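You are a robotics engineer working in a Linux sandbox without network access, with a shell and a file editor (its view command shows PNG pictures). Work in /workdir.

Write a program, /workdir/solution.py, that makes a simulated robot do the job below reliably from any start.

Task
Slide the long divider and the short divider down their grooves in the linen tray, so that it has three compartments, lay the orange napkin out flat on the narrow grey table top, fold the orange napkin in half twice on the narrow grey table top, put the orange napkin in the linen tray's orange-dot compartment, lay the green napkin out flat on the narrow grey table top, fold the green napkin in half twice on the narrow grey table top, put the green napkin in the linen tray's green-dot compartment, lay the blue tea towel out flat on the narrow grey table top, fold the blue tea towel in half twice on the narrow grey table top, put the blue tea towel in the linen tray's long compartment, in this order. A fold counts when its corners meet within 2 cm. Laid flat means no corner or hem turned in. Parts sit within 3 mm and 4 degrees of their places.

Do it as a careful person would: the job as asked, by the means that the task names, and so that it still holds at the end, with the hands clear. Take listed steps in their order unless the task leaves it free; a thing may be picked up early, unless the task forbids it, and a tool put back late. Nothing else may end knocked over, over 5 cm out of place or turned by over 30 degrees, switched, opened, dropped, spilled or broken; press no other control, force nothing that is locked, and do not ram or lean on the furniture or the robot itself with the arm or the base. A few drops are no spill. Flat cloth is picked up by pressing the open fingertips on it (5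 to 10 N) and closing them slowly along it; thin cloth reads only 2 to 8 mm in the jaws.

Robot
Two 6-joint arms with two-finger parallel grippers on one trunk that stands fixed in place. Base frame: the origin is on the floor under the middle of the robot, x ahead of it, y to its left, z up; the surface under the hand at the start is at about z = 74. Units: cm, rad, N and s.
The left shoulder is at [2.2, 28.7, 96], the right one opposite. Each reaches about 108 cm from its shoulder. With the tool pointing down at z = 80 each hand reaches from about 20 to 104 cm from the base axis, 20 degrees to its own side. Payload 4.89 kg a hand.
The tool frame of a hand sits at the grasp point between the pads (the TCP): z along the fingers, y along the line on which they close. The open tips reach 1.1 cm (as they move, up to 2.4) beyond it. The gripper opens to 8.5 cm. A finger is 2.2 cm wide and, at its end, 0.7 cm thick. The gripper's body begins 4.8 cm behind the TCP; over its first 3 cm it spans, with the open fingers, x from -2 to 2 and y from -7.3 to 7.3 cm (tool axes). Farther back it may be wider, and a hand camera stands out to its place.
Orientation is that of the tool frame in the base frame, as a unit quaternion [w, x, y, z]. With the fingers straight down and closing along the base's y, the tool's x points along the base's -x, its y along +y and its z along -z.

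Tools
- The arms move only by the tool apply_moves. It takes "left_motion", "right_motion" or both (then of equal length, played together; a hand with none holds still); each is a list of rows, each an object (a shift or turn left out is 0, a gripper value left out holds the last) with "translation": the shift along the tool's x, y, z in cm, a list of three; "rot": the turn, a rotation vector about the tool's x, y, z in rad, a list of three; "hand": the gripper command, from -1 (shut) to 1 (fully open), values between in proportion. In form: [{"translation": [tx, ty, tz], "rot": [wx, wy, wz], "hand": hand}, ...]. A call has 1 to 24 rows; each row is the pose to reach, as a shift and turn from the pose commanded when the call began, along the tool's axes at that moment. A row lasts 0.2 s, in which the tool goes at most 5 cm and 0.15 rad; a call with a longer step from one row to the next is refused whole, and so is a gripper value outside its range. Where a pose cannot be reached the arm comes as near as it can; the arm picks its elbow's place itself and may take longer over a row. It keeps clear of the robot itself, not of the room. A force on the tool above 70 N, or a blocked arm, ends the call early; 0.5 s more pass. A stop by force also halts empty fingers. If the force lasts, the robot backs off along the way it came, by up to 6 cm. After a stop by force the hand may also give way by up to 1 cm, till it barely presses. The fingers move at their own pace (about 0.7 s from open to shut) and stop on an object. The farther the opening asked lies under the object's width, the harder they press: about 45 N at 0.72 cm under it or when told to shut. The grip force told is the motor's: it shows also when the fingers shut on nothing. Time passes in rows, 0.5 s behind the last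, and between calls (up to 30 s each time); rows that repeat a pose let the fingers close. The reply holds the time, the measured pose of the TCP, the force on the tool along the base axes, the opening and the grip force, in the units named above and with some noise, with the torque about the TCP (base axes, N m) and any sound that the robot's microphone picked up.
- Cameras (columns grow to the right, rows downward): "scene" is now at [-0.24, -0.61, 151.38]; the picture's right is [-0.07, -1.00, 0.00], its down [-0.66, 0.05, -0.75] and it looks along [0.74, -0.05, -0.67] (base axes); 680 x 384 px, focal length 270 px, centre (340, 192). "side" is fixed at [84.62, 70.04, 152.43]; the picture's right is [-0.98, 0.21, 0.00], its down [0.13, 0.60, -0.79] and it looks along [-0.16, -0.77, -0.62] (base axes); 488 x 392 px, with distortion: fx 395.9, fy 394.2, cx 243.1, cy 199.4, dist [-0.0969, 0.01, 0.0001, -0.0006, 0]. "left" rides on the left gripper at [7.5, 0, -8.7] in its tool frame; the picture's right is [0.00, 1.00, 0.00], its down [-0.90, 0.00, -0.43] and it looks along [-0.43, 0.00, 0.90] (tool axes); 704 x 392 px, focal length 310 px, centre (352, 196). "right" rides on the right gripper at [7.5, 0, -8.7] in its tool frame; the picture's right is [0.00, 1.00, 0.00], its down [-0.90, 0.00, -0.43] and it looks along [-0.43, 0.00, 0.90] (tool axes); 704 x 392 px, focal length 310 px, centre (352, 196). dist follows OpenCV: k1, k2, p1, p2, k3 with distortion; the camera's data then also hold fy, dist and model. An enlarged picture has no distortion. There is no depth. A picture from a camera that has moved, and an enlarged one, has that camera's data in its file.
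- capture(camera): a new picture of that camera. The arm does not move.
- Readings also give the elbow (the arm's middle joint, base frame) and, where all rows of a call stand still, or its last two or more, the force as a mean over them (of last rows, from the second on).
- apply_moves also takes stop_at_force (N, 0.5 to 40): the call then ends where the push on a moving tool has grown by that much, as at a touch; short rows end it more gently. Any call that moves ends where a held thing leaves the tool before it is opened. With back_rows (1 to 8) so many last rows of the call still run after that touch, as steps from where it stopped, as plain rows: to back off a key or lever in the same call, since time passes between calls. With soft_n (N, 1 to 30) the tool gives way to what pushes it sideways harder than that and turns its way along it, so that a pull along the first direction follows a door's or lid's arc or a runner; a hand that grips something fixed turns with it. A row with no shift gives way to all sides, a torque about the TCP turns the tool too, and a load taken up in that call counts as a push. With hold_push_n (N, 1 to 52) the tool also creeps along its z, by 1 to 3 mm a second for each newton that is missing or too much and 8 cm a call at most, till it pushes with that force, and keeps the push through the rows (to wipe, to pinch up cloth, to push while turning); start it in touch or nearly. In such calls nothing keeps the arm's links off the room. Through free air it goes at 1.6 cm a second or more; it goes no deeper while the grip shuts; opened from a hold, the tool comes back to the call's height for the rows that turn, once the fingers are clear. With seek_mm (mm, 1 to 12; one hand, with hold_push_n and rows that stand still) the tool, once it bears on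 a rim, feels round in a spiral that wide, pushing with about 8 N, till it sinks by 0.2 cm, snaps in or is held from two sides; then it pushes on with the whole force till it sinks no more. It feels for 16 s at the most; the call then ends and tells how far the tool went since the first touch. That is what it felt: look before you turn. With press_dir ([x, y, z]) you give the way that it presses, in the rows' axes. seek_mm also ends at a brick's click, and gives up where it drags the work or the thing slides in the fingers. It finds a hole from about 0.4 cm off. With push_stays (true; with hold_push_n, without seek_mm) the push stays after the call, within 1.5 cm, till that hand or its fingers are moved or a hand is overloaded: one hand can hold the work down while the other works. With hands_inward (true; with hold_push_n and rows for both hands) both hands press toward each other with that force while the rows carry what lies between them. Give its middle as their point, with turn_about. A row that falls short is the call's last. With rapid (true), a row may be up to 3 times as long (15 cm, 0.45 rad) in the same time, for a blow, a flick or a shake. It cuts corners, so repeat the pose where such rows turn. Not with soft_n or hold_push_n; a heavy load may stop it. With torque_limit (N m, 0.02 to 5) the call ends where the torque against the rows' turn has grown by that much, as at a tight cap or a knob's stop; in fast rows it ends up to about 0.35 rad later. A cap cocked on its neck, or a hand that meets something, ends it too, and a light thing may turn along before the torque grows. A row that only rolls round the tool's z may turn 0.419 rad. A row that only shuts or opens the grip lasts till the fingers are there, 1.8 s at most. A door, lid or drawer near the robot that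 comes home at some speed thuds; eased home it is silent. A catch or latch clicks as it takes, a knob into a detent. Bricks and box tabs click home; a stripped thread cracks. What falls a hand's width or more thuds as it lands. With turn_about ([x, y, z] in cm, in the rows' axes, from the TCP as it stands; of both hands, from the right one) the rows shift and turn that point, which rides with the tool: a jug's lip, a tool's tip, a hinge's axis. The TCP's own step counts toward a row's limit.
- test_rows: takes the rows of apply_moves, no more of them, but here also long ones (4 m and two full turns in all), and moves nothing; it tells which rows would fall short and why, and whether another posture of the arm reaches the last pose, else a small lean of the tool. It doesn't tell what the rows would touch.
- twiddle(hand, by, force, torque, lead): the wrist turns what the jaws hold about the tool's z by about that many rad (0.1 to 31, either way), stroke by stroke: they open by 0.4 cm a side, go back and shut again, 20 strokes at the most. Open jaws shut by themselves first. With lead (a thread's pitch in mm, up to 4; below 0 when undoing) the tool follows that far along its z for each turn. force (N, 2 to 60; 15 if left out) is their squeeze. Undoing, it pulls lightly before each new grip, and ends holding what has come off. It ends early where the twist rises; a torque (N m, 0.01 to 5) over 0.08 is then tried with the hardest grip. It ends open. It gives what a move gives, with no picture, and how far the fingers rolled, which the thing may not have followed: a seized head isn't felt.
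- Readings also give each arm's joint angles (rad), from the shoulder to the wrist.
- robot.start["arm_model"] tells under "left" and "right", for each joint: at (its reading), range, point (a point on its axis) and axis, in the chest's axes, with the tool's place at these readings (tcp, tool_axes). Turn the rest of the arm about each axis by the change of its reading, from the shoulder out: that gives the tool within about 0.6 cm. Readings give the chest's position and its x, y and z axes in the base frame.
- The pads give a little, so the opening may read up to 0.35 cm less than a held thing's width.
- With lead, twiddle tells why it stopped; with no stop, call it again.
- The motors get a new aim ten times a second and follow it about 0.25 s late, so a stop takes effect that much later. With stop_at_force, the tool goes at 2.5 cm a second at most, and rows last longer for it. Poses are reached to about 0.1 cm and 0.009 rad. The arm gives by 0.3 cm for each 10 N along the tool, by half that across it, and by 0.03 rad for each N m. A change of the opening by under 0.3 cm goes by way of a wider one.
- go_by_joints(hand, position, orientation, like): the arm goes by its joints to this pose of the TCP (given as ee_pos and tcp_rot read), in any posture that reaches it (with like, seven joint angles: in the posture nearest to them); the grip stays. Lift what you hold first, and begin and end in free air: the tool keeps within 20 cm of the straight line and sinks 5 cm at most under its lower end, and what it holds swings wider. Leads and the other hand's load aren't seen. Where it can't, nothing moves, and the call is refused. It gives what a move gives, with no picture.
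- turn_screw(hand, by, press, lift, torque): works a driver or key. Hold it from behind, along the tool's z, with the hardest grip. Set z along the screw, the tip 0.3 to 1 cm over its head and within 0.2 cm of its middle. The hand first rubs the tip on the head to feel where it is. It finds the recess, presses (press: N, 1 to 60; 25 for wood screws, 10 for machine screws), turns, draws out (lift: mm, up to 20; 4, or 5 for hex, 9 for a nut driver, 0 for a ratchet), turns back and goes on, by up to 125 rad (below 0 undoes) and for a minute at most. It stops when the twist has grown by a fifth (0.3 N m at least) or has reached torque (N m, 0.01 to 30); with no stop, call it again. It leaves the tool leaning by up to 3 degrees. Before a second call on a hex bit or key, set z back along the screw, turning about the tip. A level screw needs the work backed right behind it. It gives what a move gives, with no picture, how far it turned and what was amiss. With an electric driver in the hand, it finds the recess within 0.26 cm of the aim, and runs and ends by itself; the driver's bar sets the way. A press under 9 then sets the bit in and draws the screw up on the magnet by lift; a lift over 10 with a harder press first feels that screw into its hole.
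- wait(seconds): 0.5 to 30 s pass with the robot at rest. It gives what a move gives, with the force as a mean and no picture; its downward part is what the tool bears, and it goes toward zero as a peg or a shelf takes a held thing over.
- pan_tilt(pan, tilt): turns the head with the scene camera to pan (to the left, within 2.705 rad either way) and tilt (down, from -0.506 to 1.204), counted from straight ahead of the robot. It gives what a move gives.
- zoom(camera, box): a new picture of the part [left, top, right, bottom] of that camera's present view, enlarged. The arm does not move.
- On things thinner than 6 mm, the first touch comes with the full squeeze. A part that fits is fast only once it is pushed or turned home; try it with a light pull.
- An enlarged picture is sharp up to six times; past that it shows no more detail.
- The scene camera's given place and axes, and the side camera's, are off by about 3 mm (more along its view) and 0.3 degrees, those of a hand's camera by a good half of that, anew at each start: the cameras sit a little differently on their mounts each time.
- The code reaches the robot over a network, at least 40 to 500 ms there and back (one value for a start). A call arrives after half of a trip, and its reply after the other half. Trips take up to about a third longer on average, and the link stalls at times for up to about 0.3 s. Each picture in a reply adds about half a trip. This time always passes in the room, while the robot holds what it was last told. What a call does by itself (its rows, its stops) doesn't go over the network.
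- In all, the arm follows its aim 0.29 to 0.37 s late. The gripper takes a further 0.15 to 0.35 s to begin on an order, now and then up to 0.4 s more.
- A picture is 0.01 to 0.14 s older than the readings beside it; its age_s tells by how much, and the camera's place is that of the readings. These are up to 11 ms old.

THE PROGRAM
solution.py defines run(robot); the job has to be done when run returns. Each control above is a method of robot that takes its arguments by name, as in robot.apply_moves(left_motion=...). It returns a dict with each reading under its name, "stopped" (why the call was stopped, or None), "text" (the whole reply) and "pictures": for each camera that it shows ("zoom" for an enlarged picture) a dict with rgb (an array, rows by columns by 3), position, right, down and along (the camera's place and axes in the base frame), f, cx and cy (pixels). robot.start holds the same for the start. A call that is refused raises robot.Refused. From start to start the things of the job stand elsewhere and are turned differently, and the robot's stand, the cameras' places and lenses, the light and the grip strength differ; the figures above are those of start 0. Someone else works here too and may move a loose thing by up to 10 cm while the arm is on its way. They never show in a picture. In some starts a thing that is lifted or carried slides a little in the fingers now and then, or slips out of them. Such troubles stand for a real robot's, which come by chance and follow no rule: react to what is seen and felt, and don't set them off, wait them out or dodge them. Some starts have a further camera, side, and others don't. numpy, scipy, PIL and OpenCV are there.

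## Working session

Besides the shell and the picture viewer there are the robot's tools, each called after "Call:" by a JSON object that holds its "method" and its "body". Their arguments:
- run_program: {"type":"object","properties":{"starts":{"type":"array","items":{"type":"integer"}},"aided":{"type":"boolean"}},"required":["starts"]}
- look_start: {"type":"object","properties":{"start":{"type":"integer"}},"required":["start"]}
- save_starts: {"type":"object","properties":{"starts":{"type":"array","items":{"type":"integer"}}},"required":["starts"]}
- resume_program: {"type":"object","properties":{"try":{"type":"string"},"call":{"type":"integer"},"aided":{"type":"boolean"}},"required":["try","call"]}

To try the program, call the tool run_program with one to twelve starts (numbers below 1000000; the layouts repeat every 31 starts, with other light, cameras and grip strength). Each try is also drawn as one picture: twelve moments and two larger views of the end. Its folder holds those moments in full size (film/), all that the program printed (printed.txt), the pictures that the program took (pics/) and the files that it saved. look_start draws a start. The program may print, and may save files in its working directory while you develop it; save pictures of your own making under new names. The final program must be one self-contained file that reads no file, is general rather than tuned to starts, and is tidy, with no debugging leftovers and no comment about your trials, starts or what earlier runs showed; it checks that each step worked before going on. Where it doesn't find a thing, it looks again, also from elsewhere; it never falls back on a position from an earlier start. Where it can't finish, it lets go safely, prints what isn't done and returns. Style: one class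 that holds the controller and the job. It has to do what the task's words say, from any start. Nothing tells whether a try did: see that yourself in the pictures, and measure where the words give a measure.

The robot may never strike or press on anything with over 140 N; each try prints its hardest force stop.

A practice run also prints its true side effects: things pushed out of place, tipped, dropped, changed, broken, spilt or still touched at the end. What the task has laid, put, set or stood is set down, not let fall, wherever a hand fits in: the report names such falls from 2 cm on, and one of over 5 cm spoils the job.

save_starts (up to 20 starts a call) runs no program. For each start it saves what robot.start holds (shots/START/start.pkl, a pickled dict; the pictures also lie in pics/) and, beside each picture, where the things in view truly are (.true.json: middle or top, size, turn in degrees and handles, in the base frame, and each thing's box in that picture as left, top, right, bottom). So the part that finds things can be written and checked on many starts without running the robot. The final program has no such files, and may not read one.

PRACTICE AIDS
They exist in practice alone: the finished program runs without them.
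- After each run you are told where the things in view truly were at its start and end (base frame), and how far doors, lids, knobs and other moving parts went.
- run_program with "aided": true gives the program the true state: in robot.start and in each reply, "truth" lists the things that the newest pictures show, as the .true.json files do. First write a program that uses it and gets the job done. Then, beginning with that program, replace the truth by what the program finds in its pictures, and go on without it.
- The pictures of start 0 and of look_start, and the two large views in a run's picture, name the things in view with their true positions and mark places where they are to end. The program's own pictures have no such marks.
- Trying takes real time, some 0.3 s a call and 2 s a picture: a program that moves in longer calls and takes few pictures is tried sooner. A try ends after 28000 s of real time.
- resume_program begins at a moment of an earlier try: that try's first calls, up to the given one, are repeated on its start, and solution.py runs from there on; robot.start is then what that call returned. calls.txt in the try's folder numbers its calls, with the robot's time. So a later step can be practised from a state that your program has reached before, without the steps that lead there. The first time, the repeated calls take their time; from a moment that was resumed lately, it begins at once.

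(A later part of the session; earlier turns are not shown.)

```bash
cd /workdir; for d in runs/035_start*; do echo == $d; awk '/> put_away/{f=1} f' $d/log.txt | grep -v 'aim\|slid\|stand_on\|^  \|Traceback\|^$' | cut -c1-170 | tail -32; done; grep -n 'finger_gap' dev/fake.py dev/smoke.py
```

```text
== runs/035_start15
218 375 c129 p24 SEE flatten 0.26 sides [12.3,19.8,11.4,16.5] gaps [1.2,1.3,1.7,2.5] at [89.45,-29.84,0.28] nearx [78.1,83.2]
218 375 c129 p24 > lift_by orange [91.0,-29.25] -21.98
233 411 c133 p24 pinch (0.42)
233 411 c133 p24 > trail orange -21.98
250 478 c143 p27 SEE flatten 0.31 sides [8.8,19.8,14.3,20.6] gaps [1.9,2.5,1.1,2.0] at [72.36,-27.34,-0.54] nearx [68.2,60.4]
250 478 c143 p27 > spread orange -21.98
262 515 c146 p27 pinch (0.12 0.38)
269 551 c149 p27 stretch 2.5 11.76 23.04 [-0.2,-1.7,-0.1] [-0.5,2.3,0.1] 0.12 0.35
282 594 c156 p30 SEE flatten 0.51 sides [23.9,26.5,22.3,9.8] gaps [0.4,0.8,1.8,0.9] at [81.41,-27.81,0.68] nearx [64.6,82.8]
282 594 c156 p30 > spread orange -21.98
293 625 c159 p30 pinch (0.76 0.22)
298 647 c162 p30 stretch 2.5 22.89 23.05 [-0.3,-3.7,-0.1] [-0.2,4.8,0.3] 0.22 0.22
312 697 c169 p33 SEE flatten 0.94 sides [27.2,27.1,27.2,27.5] gaps [0.7,0.6,0.7,0.6] at [78.05,-22.36,0.21] nearx [62.3,67.5]
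314 700 c172 p35 SEE _flatten 0.94 sides [27.2,27.1,27.1,27.4] gaps [0.7,0.5,0.6,0.6] at [78.02,-22.37,0.21] nearx [62.3,67.5]
314 700 c172 p35 > relay orange -21.98
323 720 c177 p37 SEE bring_forward 0.94 sides [27.0,27.4,27.0,27.0] gaps [0.7,0.7,0.5,0.4] at [71.96,-21.76,0.01] nearx [58.3,58.4]
333 738 c181 p37 grip l [59.5,-9.72,74.48,-1.64,1.08,-0.15] F [0.0,0.0,-0.0] gap 0.19 gf 25 r [59.5,-33.85,74.23,1.64,1.06,0.15] F [-0.0,-0.0,-0.0] gap 0.15 gf 25
338 755 c183 p37 stretch 7 23.84 25.14 [0.2,-3.3,0.3] [-0.1,3.5,0.0] 0.19 0.15
351 790 c190 p40 SEE _flatten 0.97 sides [27.3,27.5,27.5,27.3] gaps [0.5,0.4,0.7,0.6] at [77.24,-21.85,-0.03] nearx [63.9,63.3]
351 790 c190 p40 > relay orange -21.98
359 807 c195 p42 SEE bring_forward 0.94 sides [27.3,27.3,27.3,26.0] gaps [0.4,0.7,0.7,0.6] at [71.88,-22.24,-0.01] nearx [58.4,59.3]
369 823 c199 p42 grip l [59.43,-9.63,74.36,-1.64,1.07,-0.14] F [0.0,0.0,0.0] gap 0.17 gf 25 r [59.48,-34.31,74.3,1.65,1.07,0.15] F [-0.0,-0.0,0.0] gap 0.06 gf 25
372 830 c201 p42 SETBACK the edge is not in the fingers (relay grip_hem grip_edge)
379 838 c206 p44 SEE flatten 0.94 sides [27.3,27.1,27.3,26.6] gaps [0.3,0.6,1.0,0.7] at [71.81,-22.38,-0.0] nearx [58.3,58.8]
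379 838 c206 p44 > draw_in
393 856 c212 p46 SEE flatten 0.97 sides [27.8,27.3,27.2,27.5] gaps [0.4,0.4,0.6,0.8] at [80.04,-22.39,-0.01] nearx [66.4,66.4]
395 859 c215 p48 SEE neat_corners 0.97 sides [27.8,27.3,27.0,27.5] gaps [0.4,0.5,0.5,0.7] at [80.03,-22.38,-0.01] nearx [66.4,66.4]
395 860 c216 p49 > fold orange -21.98
404 875 c221 p51 SEE bring_forward 0.94 sides [27.3,27.3,27.0,26.5] gaps [0.6,0.5,0.8,0.7] at [71.87,-22.36,-0.01] nearx [58.4,58.8]
414 890 c225 p51 grip l [59.52,-10.08,74.55,-1.64,1.07,-0.14] F [0.0,0.0,-0.0] gap 0.15 gf 25 r [59.56,-34.52,74.24,1.64,1.07,0.15] F [0.0,0.0,0.0] gap 1.25 gf 23
<run_path>.OutOfTime
417 901 c227 p52 END
== runs/035_start16
172 227 c86 p15 > put_away orange
186 242 c92 p18 > carry [68.5,-14.5,3.08] 5.4 4.6 [81.91,-68.14,4.65]
197 254 c95 p18 grip r [68.2,-19.18,73.77,1.51,0.0,-0.0] F [-0.0,-0.0,0.0] gap 5.46 gf 24
212 282 c103 p20 > move_heap left [95.0,27.74]
248 416 c113 p20 grip l [85.36,7.26,74.36,-0.26,0.0,0.01] F [-0.0,0.0,1.0] gap 0.63 gf 8
258 456 c118 p22 < make_room (-16.71 -38.95 11.75)
265 464 c122 p24 SEE flatten 0.24 sides [12.5,15.9,12.6,15.9] gaps [2.2,0.3,1.4,1.7] at [85.24,-16.29,0.73] nearx [74.4,82.8]
265 464 c122 p24 > lift_by orange [87.75,-15.5] -13.6
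282 507 c126 p24 pinch (0.24)
282 507 c126 p24 > trail orange -13.6
301 570 c136 p27 SEE flatten 0.37 sides [26.7,16.3,23.8,6.2] gaps [0.3,0.6,2.0,1.8] at [75.5,-21.02,0.68] nearx [63.5,83.5]
301 570 c136 p27 > spread orange -13.6
314 605 c139 p27 pinch (0.06 0.22)
318 618 c141 p27 SETBACK the orange napkin is not in both hands (lift_anew spread)
324 632 c146 p29 SEE flatten 0.42 sides [7.8,25.1,19.4,24.2] gaps [1.9,0.6,0.9,0.7] at [77.55,-18.81,-0.57] nearx [72.5,62.5]
324 632 c146 p29 > spread orange -13.6
337 669 c149 p29 pinch (0.39 0.26)
343 700 c152 p29 stretch 2.5 23.23 24.73 [-1.2,-3.9,0.8] [0.0,3.5,-0.4] 0.24 0.26
357 750 c159 p32 SEE flatten 0.52 sides [29.6,24.2,17.8,16.1] gaps [0.6,1.9,2.9,1.2] at [75.56,-15.82,-0.15] nearx [65.5,68.5]
357 750 c159 p32 > spread orange -13.6
370 786 c162 p32 pinch (0.22 0.34)
376 809 c165 p32 stretch 2.5 15.05 15.23 [0.6,-2.3,0.2] [-0.7,3.0,-1.0] 0.24 0.32
390 855 c172 p35 SEE flatten 0.71 sides [25.3,20.5,26.9,22.1] gaps [0.5,0.7,0.5,2.8] at [76.98,-14.8,0.09] nearx [64.8,66.7]
390 855 c172 p35 > relay orange -13.6
401 874 c177 p37 SEE bring_forward 0.7 sides [25.7,20.7,26.8,20.8] gaps [0.4,1.0,0.8,2.6] at [69.14,-13.62,0.03] nearx [57.8,58.7]
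413 890 c181 p37 grip l [59.59,-1.69,74.41,-1.64,1.07,-0.15] F [-0.0,0.0,0.0] gap 0.15 gf 25 r [59.44,-25.72,74.36,1.64,1.08,0.14] F [0.0,-0.0,-0.0] gap 0.13 gf 18
<run_path>.OutOfTime
417 904 c182 p37 END
== runs/035_start22
164 216 c84 p15 > put_away orange
178 230 c90 p18 > carry [66.5,-21.75,3.08] 5.4 4.6 [82.65,-74.27,4.7]
189 240 c93 p18 grip r [66.25,-26.27,73.85,1.51,0.0,-0.0] F [-0.0,-0.0,-0.0] gap 5.41 gf 30
203 265 c101 p20 > move_heap left [95.0,22.75]
230 351 c108 p20 grip l [85.05,1.86,74.42,-0.31,0.0,-0.01] F [-0.0,-0.0,1.0] gap 0.67 gf 17
240 394 c113 p22 < make_room (-27.35 -45.98 6.75)
246 401 c117 p24 SEE flatten 0.25 sides [12.7,16.2,12.6,16.6] gaps [2.3,0.5,1.8,0.7] at [86.4,-27.1,0.5] nearx [76.7,82.2]
246 401 c117 p24 > lift_by orange [89.0,-26.75] -19.61
262 452 c121 p24 pinch (0.31)
262 452 c121 p24 > trail orange -19.61
283 538 c131 p27 SEE flatten 0.25 sides [10.5,19.0,10.9,21.1] gaps [2.6,1.1,2.3,1.8] at [74.05,-27.41,-0.37] nearx [67.6,62.6]
283 538 c131 p27 > spread orange -19.61
296 580 c134 p27 pinch (0.19 0.28)
303 610 c137 p27 stretch 2.5 15.93 20.79 [-0.2,-1.8,0.7] [-0.4,2.7,-0.4] 0.19 0.21
317 661 c144 p30 SEE flatten 0.37 sides [24.8,19.4,11.2,18.9] gaps [1.6,2.1,2.2,1.6] at [77.47,-23.21,-0.04] nearx [68.8,68.5]
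317 661 c144 p30 > spread orange -19.61
332 710 c147 p30 pinch (0.2 0.49)
338 738 c150 p30 stretch 2.5 13.73 14.28 [-1.2,-0.1,-0.4] [0.4,0.9,0.0] 0.2 0.43
353 796 c157 p33 SEE flatten 0.55 sides [23.9,17.5,26.8,16.8] gaps [0.7,1.1,0.7,1.8] at [77.82,-19.51,0.13] nearx [68.0,71.0]
353 796 c157 p33 > spread orange -19.61
363 811 c160 p33 pinch (0.2 0.14)
368 832 c163 p33 stretch 2.5 23.46 23.99 [-0.3,-2.1,0.1] [-0.4,2.3,-0.6] 0.2 0.14
384 868 c170 p36 SEE flatten 0.83 sides [26.9,25.8,27.3,21.9] gaps [0.7,0.5,0.6,0.5] at [80.17,-21.05,0.12] nearx [66.0,69.4]
384 868 c170 p36 > relay orange -19.61
395 889 c175 p38 SEE bring_forward 0.82 sides [27.2,25.7,27.3,22.2] gaps [0.4,0.7,0.6,0.3] at [70.6,-19.88,-0.01] nearx [57.9,57.9]
406 903 c179 p38 grip l [59.53,-7.43,74.43,-1.64,1.08,-0.15] F [0.0,0.0,0.0] gap 0.18 gf 25 r [59.51,-32.03,74.47,1.64,1.08,0.14] F [1.0,-0.0,3.0] gap 0.16 gf 31
<run_path>.OutOfTime
406 903 c179 p38 END
== runs/035_start8
200 261 c99 p20 > move_heap left [95.0,27.93]
222 336 c106 p20 grip l [85.12,7.29,74.36,-0.26,0.0,-0.0] F [-0.0,-0.0,1.0] gap 0.38 gf 32
232 380 c111 p22 < make_room (-14.35 -38.87 11.77)
239 388 c115 p24 SEE flatten 0.24 sides [15.5,11.7,19.3,12.1] gaps [2.7,1.8,1.0,1.8] at [89.12,-14.27,-0.68] nearx [91.3,77.9]
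239 388 c115 p24 > spread orange -13.55
249 420 c118 p24 pinch (0.21 0.8)
256 460 c121 p24 stretch 2.5 14.81 17.09 [-0.8,-1.5,-0.4] [-0.6,1.6,-1.5] 0.21 0.33
270 509 c128 p27 SEE flatten 0.61 sides [24.2,17.5,27.3,19.6] gaps [1.8,0.7,0.7,1.6] at [73.94,-9.66,0.14] nearx [63.9,66.1]
270 509 c128 p27 > relay orange -13.55
280 530 c133 p29 SEE bring_forward 0.62 sides [25.5,17.3,26.9,18.8] gaps [1.8,0.5,0.6,1.2] at [67.86,-13.14,0.06] nearx [57.9,58.7]
292 545 c137 p29 grip l [59.52,-1.45,74.27,-1.64,1.07,-0.15] F [0.0,-0.0,-0.0] gap 0.18 gf 32 r [59.53,-25.47,74.35,1.65,1.08,0.15] F [0.0,-0.0,0.0] gap 0.16 gf 20
310 601 c144 p31 SEE flatten 0.96 sides [27.2,27.3,27.2,27.9] gaps [0.5,1.1,0.5,0.4] at [77.48,-13.85,0.01] nearx [63.6,63.9]
317 614 c146 p31 wiped (0.17 6.75) (74.1 74.1) [67.91,-4.58,0.0] [63.05,0.18,0.0]
320 623 c149 p33 SEE flatten 0.89 sides [27.3,26.5,26.0,26.3] gaps [0.5,0.9,0.4,0.4] at [75.0,-12.0,-0.0] nearx [61.1,62.6]
320 623 c149 p33 > relay orange -13.55
330 647 c154 p35 SEE bring_forward 0.93 sides [27.6,26.8,26.3,27.8] gaps [0.5,0.9,0.5,0.4] at [71.9,-14.16,-0.02] nearx [58.2,57.9]
342 664 c158 p35 grip l [59.41,-1.44,74.4,-1.64,1.08,-0.15] F [0.0,0.0,0.0] gap 0.14 gf 22 r [59.44,-25.22,74.22,1.64,1.07,0.15] F [0.0,-0.0,1.0] gap 0.14 gf 32
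360 720 c165 p37 SEE flatten 0.96 sides [26.9,27.8,27.5,27.5] gaps [0.7,0.5,0.6,0.5] at [77.26,-14.62,0.07] nearx [62.7,64.6]
363 726 c168 p39 SEE _flatten 0.96 sides [26.9,27.9,27.6,27.5] gaps [0.8,0.5,0.5,0.5] at [77.29,-14.63,0.06] nearx [62.7,64.7]
363 726 c168 p39 > relay orange -13.55
374 745 c173 p41 SEE bring_forward 0.95 sides [27.0,27.6,27.3,27.0] gaps [0.8,0.5,0.6,0.4] at [71.98,-13.63,0.01] nearx [58.1,58.6]
385 764 c177 p41 grip l [59.52,-1.38,74.39,-1.64,1.07,-0.15] F [0.0,0.0,-0.0] gap 0.18 gf 32 r [59.44,-26.07,74.47,1.64,1.08,0.14] F [0.0,-0.0,-0.0] gap 0.13 gf 31
391 782 c179 p41 stretch 7 24.5 25.68 [0.6,-3.4,-0.9] [-0.2,2.9,0.6] 0.18 0.13
405 817 c186 p44 SEE _flatten 0.97 sides [27.3,27.5,27.2,27.7] gaps [0.4,0.6,0.6,0.3] at [76.69,-13.63,0.01] nearx [62.8,63.1]
405 817 c186 p44 > relay orange -13.55
415 835 c191 p46 SEE bring_forward 0.96 sides [27.2,27.5,27.0,27.5] gaps [0.6,0.6,0.7,0.3] at [71.87,-13.53,0.0] nearx [58.4,58.1]
427 849 c195 p46 grip l [59.41,-1.35,74.4,-1.64,1.07,-0.15] F [0.0,-0.0,0.0] gap 0.17 gf 32 r [59.38,-25.82,74.26,1.65,1.08,0.15] F [-0.0,0.0,-0.0] gap 0.2 gf 32
432 864 c197 p46 stretch 7 24.21 25.4 [-0.9,-3.8,-0.7] [0.3,3.7,-0.1] 0.17 0.2
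447 897 c204 p49 SEE flatten 0.95 sides [27.4,27.5,26.6,27.3] gaps [0.8,0.3,0.3,0.6] at [76.8,-13.34,-0.02] nearx [63.4,63.1]
447 897 c204 p49 > relay orange -13.55
<run_path>.OutOfTime
451 900 c205 p49 END
dev/fake.py:21:                if 'hand' in r: s.r[h+'_finger_gap']=max(0.15,(r['hand']+1)*4.25); s.r[h+'_grip_force']=30*(r['hand']<-0.9)
```

```bash
cd /workdir && ls && cat build.sh && cp -r src old/src036 && ./build.sh && wc solution.py && awk 'length>120' solution.py | head && grep -n "Dev\|debug\|TODO" solution.py | head
```

```text
build.sh
dev
old
pics
runs
shots
solution.py
src
start0
#!/bin/bash
cd /workdir; cat src/a_head.py src/a_view.py src/a_xcloth.py src/b_motion.py src/c_rigid.py src/d_cloth.py > solution.py
[ -n "$1" ] && cat src/z_dev.py src/$1.py >> solution.py
python3 -c "import ast;ast.parse(open('solution.py').read())"
 1828 11758 98829 solution.py
```

```bash
cd /workdir && sed -n 1,60p dev/fake.py && cat dev/smoke.py && python3 -m pyflakes solution.py 2>&1 | head
```

```text
"""A kinematic stand-in for the robot, to catch slips in the code before a real try."""
import pickle,json,glob,numpy as np,os,sys,importlib.util
from scipy.spatial.transform import Rotation as Rot
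class Fake:
    class Refused(Exception): pass
    def __init__(s,k):
        s.start=pickle.load(open(f'/workdir/shots/{k}/start.pkl','rb'))
        th={}
        for f in glob.glob(f'/workdir/shots/{k}/pics/*.true.json'):
            for t in json.load(open(f))['things']: th[t['name']]=t
        s.start['truth']=list(th.values()); s.r={k:v for k,v in s.start.items() if k!='pictures'}
    def apply_moves(s,**kw):
        s.r=dict(s.r)
        for h in ('left','right'):
            rows=kw.get(h+'_motion')
            if not rows: continue
            assert 1<=len(rows)<=24
            R=Rot.from_quat(np.roll(s.r[h+'_tcp_rot'],-1)); p=np.array(s.r[h+'_ee_pos'])
            s.r[h+'_ee_pos']=(p+R.apply(rows[-1]['translation'])).tolist(); s.r[h+'_tcp_rot']=np.roll((R*Rot.from_rotvec(rows[-1]['rot'])).as_quat(),1).tolist()
            for r in rows:
                if 'hand' in r: s.r[h+'_finger_gap']=max(0.15,(r['hand']+1)*4.25); s.r[h+'_grip_force']=30*(r['hand']<-0.9)
            n=len(rows)
        s.r['clock']+=0.2*n+0.8
        return s.r
    def wait(s,seconds): return s.r
    def pan_tilt(s,**k): return s.r
    def capture(s,camera): return {'stopped':None,'pictures':{camera:s.start['pictures'][camera]}}
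    def zoom(s,camera,box): return {'stopped':None,'pictures':{'zoom':s.start['pictures'][camera]}}
if __name__=='__main__':
    sp=importlib.util.spec_from_file_location('sol','/workdir/solution.py'); m=importlib.util.module_from_spec(sp); sp.loader.exec_module(m)
    os.makedirs('/tmp/fake',exist_ok=True); os.chdir('/tmp/fake')
    for k in map(int,sys.argv[1:]):
        for f in glob.glob('p*'): os.remove(f)
        f=Fake(k); m.run(f); print(k,'ok',f.r['clock'])
import sys; sys.path.insert(0,'/workdir/dev')
import fake,importlib.util,os,numpy as np,glob,time,cv2,json,traceback
sp=importlib.util.spec_from_file_location('sol','/workdir/solution.py'); m=importlib.util.module_from_spec(sp); sp.loader.exec_module(m)
os.makedirs('/tmp/fake',exist_ok=True); os.chdir('/tmp/fake')
class V:
    clear=np.ones((4,4),bool)
    def mask(s,c): return np.zeros((4,4),bool)
    def share(s,*a): return 0
class S(m.Job):
    def locate_tray(self,v,t): return True
    def look(self,h): return V()
    def look_ahead(self): return None
    def view_cloth(self,cloth,y):
        y=np.clip(y,-25,15)
        self.travel(m.OPEN, **{hand: self.viewpoint(hand, (79, y + 13 * m.SIDE[hand]), 47, 0, 0.4) for hand in m.HANDS})
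        return self.shape()
    def shape(self):
        m.colour_map=lambda *a:((m.beyond(self.place,self.size,m.MAP)<0)&(a[1]=='x')).astype(np.float32)
        return m.Shape([],'x',m.MAP[...,0]>0)
    def slide(self,spots,places,*z,**k):
        super().slide(spots,places,*z,**k)
        if k.get("still"): return
        a,b=np.array(places[0],float),np.array(places[-1],float)
        loc=np.append(m.placed([0,0,-a[2]],self.place[:2]-a[:2]),self.place[2]-a[2])
        self.place=m.compose(b,loc)
        if self.sloppy: self.place+=[2,0,0.05]; self.sloppy=False
        q=round(self.place[2]/(np.pi/2)); self.place[2]-=q*np.pi/2; self.size=np.roll(self.size,q)
    def let_go(self,depth,th):
        super().let_go(depth,th)
        if self.folding:
            self.place=self.place+[self.size[0]/4,0,0]; self.size=self.size*[0.5,1]
    def play(self,tracks,**o):
        c=self.clearance(tracks); self.minc=min(self.minc,c)
        if c<1: print('      close %.1f'%c,[(f.name,f.lineno) for f in traceback.extract_stack()[-5:-1]],{h:np.round(p[-1],1) for h,(p,g) in tracks.items()})
        for h,(p,g) in tracks.items():
            a=m.arm_at(h,np.array(p)); self.maxroll=max(self.maxroll,abs(a.roll).max()); self.maxs=max(self.maxs,a.stretch.max())
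        return super().play(tracks,**o)
    def rep(self,tag):
        self.line+=' | %s c%.1f r%.1f s%.0f'%(tag,self.minc,self.maxroll,self.maxs); self.minc=99; self.maxroll=self.maxs=0
m.find_corner=lambda *a:None
m.hanging_length=lambda *a:None
for k in map(int,sys.argv[1:]):
  for cloth in m.CLOTHS:
    f=fake.Fake(k); b=S(f); b.minc=99; b.maxroll=b.maxs=0; b.folding=b.sloppy=False; T={t['name']:t for t in f.start['truth']}
    t=T['linen tray']; b.tray=np.array([*t['centre'][:2],np.radians(t['yaw'])])
    edge=m.placed(b.tray,m.rectangle(*m.TRAY_SIZE))[:,1].max()
    g=np.array(T['green napkin']['corners'])[:,1]
    left={'orange':g.min(),'green':g.max()-15,'blue':g.max()+4}[cloth.colour]
    y=(edge+left)/2
    b.line='%d %s y %.0f'%(k,cloth.colour,y)
    try:
        b.place=np.array([64+cloth.size[0]/2,y+1,0.1]); b.size=np.array(cloth.size)
        sh=b.view_cloth(cloth,y)
        sh.gaps=lambda c:np.full(len(c),1.5); b.wipe_flat(cloth,sh,sh.corners()); b.rep("wipe"); b.relay(cloth,sh,sh.corners(),y); b.rep("relay")
        b.place=np.array([63.5+cloth.size[0]/2,y,0.0]); b.folding=True
        b.while_neat(b.fold,cloth,0,y,y); b.rep('fold1')
        y2=min(left-18,0) if cloth.colour!='blue' else left-25
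        b.sloppy=True
        b.while_neat(b.fold,cloth,1,y,y2); b.rep('fold2')
        b.folding=False; b.turn_round(b.neat_corners(cloth,2,y2)); b.rep('turn'); b.while_neat(b.stow,cloth,2,y2,y2); b.rep('stow')
    except Exception: traceback.print_exc()
    print(b.line)
python3.13: No module named pyflakes
```

```bash
cd /workdir && diff -u old/src034/d_cloth.py src/d_cloth.py; diff -u old/src034/a_head.py src/a_head.py; diff -u old/src034/a_xcloth.py src/a_xcloth.py;  diff -u old/src034/c_rigid.py src/c_rigid.py; diff -u old/src034/b_motion.py src/b_motion.py; diff -u old/src034/a_view.py src/a_view.py
```

```text
--- old/src034/d_cloth.py	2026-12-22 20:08:00.871889919 +0000
+++ src/d_cloth.py	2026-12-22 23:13:04.490373685 +0000
@@ -82,8 +82,9 @@
                 break
         raise Trouble(f"the {cloth.name} does not come to the table's edge")
 
-    def grip_edge(self, ys, thickness, toe=0.12):
-        """Scoops up what juts out over the table's front at these ys. Returns the hands' poses."""
+    def grip_edge(self, ys, thickness, toe=0.12, least=0.0):
+        """Scoops up what juts out over the table's front at these ys; it has to read at least so
+        much in the jaws. Returns the hands' poses."""
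         def scoop(hand, x, z, gap):
             normal = heading(HEM_PITCH)
             x, z = np.array([x, z]) + normal * gap / 2 + normal[::-1] * [1, -1] * tip_rise(gap)
@@ -95,7 +96,7 @@
         self.move(speed=12, **{hand: [scoop(hand, GRIP_X, low, wide)] for hand in ys})
         self.play({hand: ([scoop(hand, GRIP_X, z, gap) for z, gap in zip(heights, gaps)], list(gaps)) for hand in ys})
         self.grip(*ys)
-        if set(ys) - set(self.holding()):
+        if set(ys) - set(self.holding()) or min(map(self.gap, ys)) < least:
             self.move(speed=8, **{hand: [(scoop(hand, GRIP_X, TABLE_Z, wide), wide)] for hand in ys})
             self.move(speed=12, **{hand: [scoop(hand, HEM_X - 1.6, TABLE_Z - 1, wide)] for hand in ys})
             raise Trouble("the edge is not in the fingers")
@@ -131,12 +132,15 @@
             self.set_gap(PINCH_GAP, *HANDS)
             raise Trouble(f"the {cloth.name} is not in both hands")
         self.play(self.plan({hand: route[2:] for hand, route in routes.items()}, 24))
-        if len(self.holding()) == 2:
-            room = max(np.hypot(*cloth.size) - (self.where("left") - self.where("right"))[1], 0.2) / 2
-            self.play(self.plan({hand: [shifted(routes[hand][-1], dy=SIDE[hand] * room)] for hand in HANDS}, 2.2),
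-                      stop_at_force=2.5)
+        self.stretch(max(np.hypot(*cloth.size) - (self.where("left") - self.where("right"))[1], 0.2), 2.5)
         return self.lay(cloth, y)
 
+    def stretch(self, most, force):
+        """Moves the hands apart by so much at most, till a cloth between them pulls with this force."""
+        if len(self.holding()) == 2:
+            self.play(self.plan({hand: [shifted(self.where(hand), dy=SIDE[hand] * most / 2)] for hand in HANDS}, 2.2),
+                      stop_at_force=force)
+
     def hanging_length(self, cloth):
         hands = [self.where(hand) for hand in self.holding()]
         return hanging_length(self.look_ahead(), cloth.colour, hands) or min(cloth.size)
@@ -144,9 +148,11 @@
     def lay(self, cloth, y, length=None):
         """Draws a cloth that hangs between the hands over the table's front edge till it lies on
         the table, and lets go. Returns the direction in which it was drawn."""
+        hung = {hand: self.where(hand) for hand in HANDS}
+        if self.tugging:
+            self.stretch(6, 7)
         if len(self.holding()) < 2:
             return self.trail(cloth, y)
-        hung = {hand: self.where(hand) for hand in HANDS}
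         slack, margin = (0.0, 3.0) if length else (0.5, 3.6)
         half = (hung["left"][1] - hung["right"][1] - slack) / 2
         length = length or self.hanging_length(cloth)
@@ -239,8 +245,9 @@
         """Lifts a cloth that lies near y = `at` and lays it out at y, again and again till it lies
         flat with a long hem toward the robot."""
         way, missed, drawn_in, wiped, areas, slack = None, False, False, False, [], 0.0
-        for _ in range(40):
+        for count in range(40):
             shape = self.view_cloth(cloth, at)
+            self.tugging = count > 14 and count % 3 > 0 and shape.area > 0.88 * np.prod(cloth.size)
             at, corners = shape.centre[1], shape.hem_corners(cloth.size)
             front, back = np.percentile(shape.outline[:, 0], (0, 100))
             if corners is not None and front > TABLE_FRONT and shape.is_neat(cloth.size, 0):
@@ -282,17 +289,17 @@
         width, length = norm(corners[1] - corners[2]), norm(corners[[0, 3]] - corners[1:3]).mean()
         if width > length + 6 and length < 20:
             corners, width, length = np.roll(corners, 1 if y < 0 else -1, 0), length, width
-        thickness = 0.1 if width > 20 else 0.25
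+        thickness, short = (0.1, 0.75) if width > 20 else (0.25, 1.2)
         corners = self.bring_forward(cloth, corners, y)
         near, far, grasps = corners[1:3], corners[[0, 3]], self.grip_hem(corners, thickness)
         tips = np.array([grasps[hand][:2] for hand in HANDS])
         depths, span = np.maximum(tips[:, 0] - near[:, 0], 1.2), tips[0, 1] - tips[1, 1]
         top = length / 2 - depths.mean()
 
-        def toward(far, short, z):
-            """Both hands' poses `short` cm before where the held corners would lie on the far ones."""
+        def toward(far, before, z):
+            """Both hands' poses so many cm before where the held corners would lie on the far ones."""
             turn = np.clip(bearing(far[0] - far[1]) - np.pi / 2, -0.15, 0.15)
-            return {hand: hem_pose(hand, placed([*far.mean(0), turn], (-depth - short, SIDE[hand] * span / 2)),
+            return {hand: hem_pose(hand, placed([*far.mean(0), turn], (-depth - before, SIDE[hand] * span / 2)),
                                    TABLE_Z + z, 0.0, turn) for hand, depth in zip(HANDS, depths)}
 
         def aim(far):
@@ -315,7 +322,7 @@
         self.move(speed=14, **{hand: [toward(far, 0.7 * top, 0.7 * top + 0.3)[hand], toward(far, 3.5, 4.3)[hand]]
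                                for hand in HANDS})
         far = aim(far)
-        goals = toward(far, 0.6 - 1.2 * thickness, 1.3 + 2 * thickness)
+        goals = toward(far, short, 1.3 + 2 * thickness)
         self.move(speed=8, **{hand: [goal] for hand, goal in goals.items()})
         if len(self.holding()) < 2:
             raise Trouble(f"a corner of the {cloth.name} has left the fingers")
@@ -353,7 +360,7 @@
             route = self.stowing_route(cloth, length, toe)
             if abs(route[0, 3] - np.pi / 2) < 0.9 or arm_at("right", route[3:]).stretch.max() < MAX_STRETCH:
                 break
-        self.grip_edge({"right": middle}, 0.6, toe)
+        self.grip_edge({"right": middle}, 0.6, toe, cloth.stack)
         path = [(0.3, 2.4, 0.9), (0.6 * length, 0.8 * length, 0.2), (0.7 * length, length + 7, 0.15)]
         self.move(speed=14, right=[hem_pose("right", (GRIP_X + run, middle), TABLE_Z + z, pitch, toe=toe)
                                    for run, z, pitch in path])
@@ -402,7 +409,8 @@
                 at = Shape(views, cloth.colour, self.open_table()).centre[1]
             except NotInSight:
                 at = right
-            if at < right + 2:
+            spare = MAP[beyond(compose(self.tray, TOWEL.compartment), TOWEL.room, MAP) < -3.5]
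+            if at < right + 2 or views[1].share(cloth.colour, at_height(spare, TRAY_FLOOR_Z + 1)) > 0.1:
                 self.take_out(cloth, (88, right + 20))
                 continue
             if stand is not None:
--- old/src034/a_head.py	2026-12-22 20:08:00.871767866 +0000
+++ src/a_head.py	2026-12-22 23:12:25.107282793 +0000
@@ -41,18 +41,19 @@
 DIVIDERS = (Divider("long divider", (0.6, 35.0), True, 2 * np.pi, (-0.4, 0, 0), (0, 0, 0.75)),
             Divider("short divider", (0.6, 17.3), False, np.pi, (-9.45, 0, np.pi / 2), (8, 0, 0)))
 
-# A cloth's compartment is a place in the tray's frame and a size. It waits for its turn at its
-# parking place, whose y counts from the table's left end.
-Cloth = namedtuple("Cloth", "name colour size compartment room parking")
-CLOTHS = (Cloth("orange napkin", "orange", (27.6, 27.6), (*DOTS["orange"], 0), (17.5, 17.3), None),
-          Cloth("green napkin", "green", (27.6, 27.6), (*DOTS["green"], 0), (17.5, 17.3), (73, -12)),
-          Cloth("blue tea towel", "blue", (29.9, 43.6), (9.05, 0, 0), (18.3, 35.2), (95, -10)))
+# A cloth's stack is the least that four layers of it read in the jaws. Its compartment is a place in
+# the tray's frame, with so much room. It waits for its turn at its parking place, whose y counts
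+# from the table's left end.
+Cloth = namedtuple("Cloth", "name colour size stack compartment room parking")
+CLOTHS = (Cloth("orange napkin", "orange", (27.6, 27.6), 0.225, (*DOTS["orange"], 0), (17.5, 17.3), None),
+          Cloth("green napkin", "green", (27.6, 27.6), 0.225, (*DOTS["green"], 0), (17.5, 17.3), (73, -12)),
+          Cloth("blue tea towel", "blue", (29.9, 43.6), 0.315, (9.05, 0, 0), (18.3, 35.2), (95, -10)))
 TOWEL = CLOTHS[-1]
 WORK_WIDTH = 44.0             # of free table that it takes to lay out a napkin
 PINCH_GAP, PINCH_DEPTH = 4.5, 2.8                          # the opening, and how much of an edge it takes
 HEM_X, GRIP_X = TABLE_FRONT - 2.1, TABLE_FRONT - 0.5       # a hem juts out, and is gripped there
 HEM_PITCH, HEM_INSET = 1.08, 1.3
-TIME_LIMIT = 4200.0           # s, after which no cloth is laid out anew
+TIME_LIMIT = 3300.0           # s, after which no cloth is laid out anew
 
 
 class Trouble(Exception):
--- old/src034/b_motion.py	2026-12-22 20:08:00.871804809 +0000
+++ src/b_motion.py	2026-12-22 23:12:25.107094667 +0000
@@ -11,6 +11,7 @@
         self.tray = None
         self.table_left = None
         self.stand_home = None
+        self.tugging = False                            # whether a cloth is tugged, to undo a caught pleat
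 
     # ------------------------------------------------------------ the job
 
@@ -29,7 +30,7 @@
 
     def persist(self, step, *arguments):
         """Tries a step till it works, a few times at most. Returns whether it did."""
-        for _ in range(8):
+        for _ in range(8 if self.readings["clock"] < TIME_LIMIT else 2):
             with self.forgiving():
                 step(*arguments)
                 return True
```

```bash
cd /workdir && sed -i 's/max(0.15,(r/max(0.4,(r/' dev/fake.py && timeout 250 python3 dev/smoke.py 0 2>&1 | tail -30
```

```text
Traceback (most recent call last):
  File "/workdir/dev/smoke.py", line 9, in <module>
    class S(m.Job):
            ^^^^^
AttributeError: module 'sol' has no attribute 'Job'
```

```bash
cd /workdir && grep -n "^class \|^def run" solution.py src/z_dev.py; head -20 src/z_dev.py; ./build.sh full && timeout 250 python3 dev/smoke.py 0 2>&1 | tail -30; ./build.sh; tail -12 solution.py
```

```text
solution.py:59:class Trouble(Exception):
solution.py:63:class NotInSight(Trouble):
solution.py:251:class View:
solution.py:501:class Shape:
solution.py:748:class LinenJob:
solution.py:1827:def run(robot):
src/z_dev.py:4:class OutOfTime(Exception): pass
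src/z_dev.py:20:class Dev(Job):

import time, json, traceback, sys
STARTS={(81.7,-57.0):0,(83.5,-62.6):1,(82.7,-57.8):2,(82.7,-62.4):3,(81.3,-57.6):4,(82.3,-64.7):5,(84.8,-63.9):6,(81.9,-59.8):7,(81.3,-58.1):8,(82.6,-56.0):9,(83.2,-55.7):10,(83.8,-66.3):11,(84.5,-72.0):12,(82.3,-59.2):13,(83.1,-60.2):14,(82.8,-67.0):15,(82.5,-59.1):16,(81.8,-58.0):17,(84.6,-55.6):18,(85.8,-57.3):19,(81.7,-56.9):20,(83.2,-60.3):21,(82.8,-65.2):22,(82.8,-58.3):23,(80.9,-72.8):24,(84.0,-57.9):25,(83.2,-59.5):26,(85.8,-59.2):27,(82.6,-56.3):28,(83.0,-63.5):29,(82.9,-55.8):30}
class OutOfTime(Exception): pass
def fmt(x):
    if isinstance(x,(Cloth,Divider)): return x.name.split()[0]
    if isinstance(x,Shape): return 'shape'
    if isinstance(x,View): return 'v'
    if isinstance(x,(bool,np.bool_)): return str(bool(x))
    if isinstance(x,(np.ndarray,float,np.floating)): return str(np.round(np.asarray(x,float),2).tolist()).replace(' ','')
    if isinstance(x,dict): return '{'+' '.join(f'{k}:{fmt(v)}' for k,v in x.items())+'}'
    if isinstance(x,(list,tuple)): return '('+' '.join(fmt(v) for v in x)+')'
    if callable(x): return x.__name__
    return str(x)
def top_image(view,y0,half=32,res=0.125):
    X,Y=np.meshgrid(np.arange(108,54,-res),np.arange(y0+half,y0-half,-res),indexing='ij')
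    P=view.project(np.stack([X,Y,np.full_like(X,74.3)],-1)).astype(np.float32)
    return np.clip(cv2.remap(view.rgb,P[...,0],P[...,1],cv2.INTER_CUBIC)[:,:,::-1]*255,0,255).astype(np.uint8)
Job=LinenJob
class Dev(Job):
0 orange y -13 | wipe c2.4 r0.4 s79 | relay c9.3 r1.6 s80 | fold1 c9.1 r1.6 s80 | fold2 c3.2 r1.6 s79 | turn c6.1 r1.7 s78 | stow c11.1 r1.8 s79
0 green y -9 | wipe c2.3 r0.4 s79 | relay c7.1 r1.5 s79 | fold1 c9.1 r1.5 s79 | fold2 c3.3 r1.5 s78 | turn c6.1 r1.6 s77 | stow c11.1 r1.9 s74
      close 0.9 [('bring_forward', 1434), ('view_cloth', 15), ('travel', 919), ('move', 901)] {'left': array([ 66.6,  26.3, 109.9,   0. ,   0. ,   0. ]), 'right': array([ 66.6,   0.3, 109.9,   0. ,   0. ,   0. ])}
      close 0.9 [('slide', 21), ('slide', 1392), ('travel', 919), ('move', 901)] {'right': array([67.3, 12.6, 74.8,  0.4,  0. ,  0. ]), 'left': array([96.2, 13.9, 74.8, -0.4,  0.2, -0. ])}
      close 0.9 [('bring_forward', 1434), ('view_cloth', 15), ('travel', 919), ('move', 901)] {'left': array([ 66.6,  26.3, 109.9,   0. ,   0. ,   0. ]), 'right': array([ 66.6,   0.3, 109.9,   0. ,   0. ,   0. ])}
0 blue y 0 | wipe c2.5 r0.4 s79 | relay c7.1 r1.5 s79 | fold1 c11.1 r1.5 s79 | fold2 c0.9 r1.5 s79 | turn c8.0 r1.6 s80 | stow c11.1 r2.2 s80
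        self.while_neat(self.fold, cloth, 0, first, first)
        self.while_neat(self.fold, cloth, 1, first, second)
        self.turn_round(self.neat_corners(cloth, 2, second))
        if cloth is TOWEL:
            self.return_stand()
        self.while_neat(self.stow, cloth, 2, second, second, slack=0.9)
        if not self.is_stowed(cloth):
            raise Trouble(f"the {cloth.name} does not lie folded in its compartment")


def run(robot):
    LinenJob(robot).run()
```

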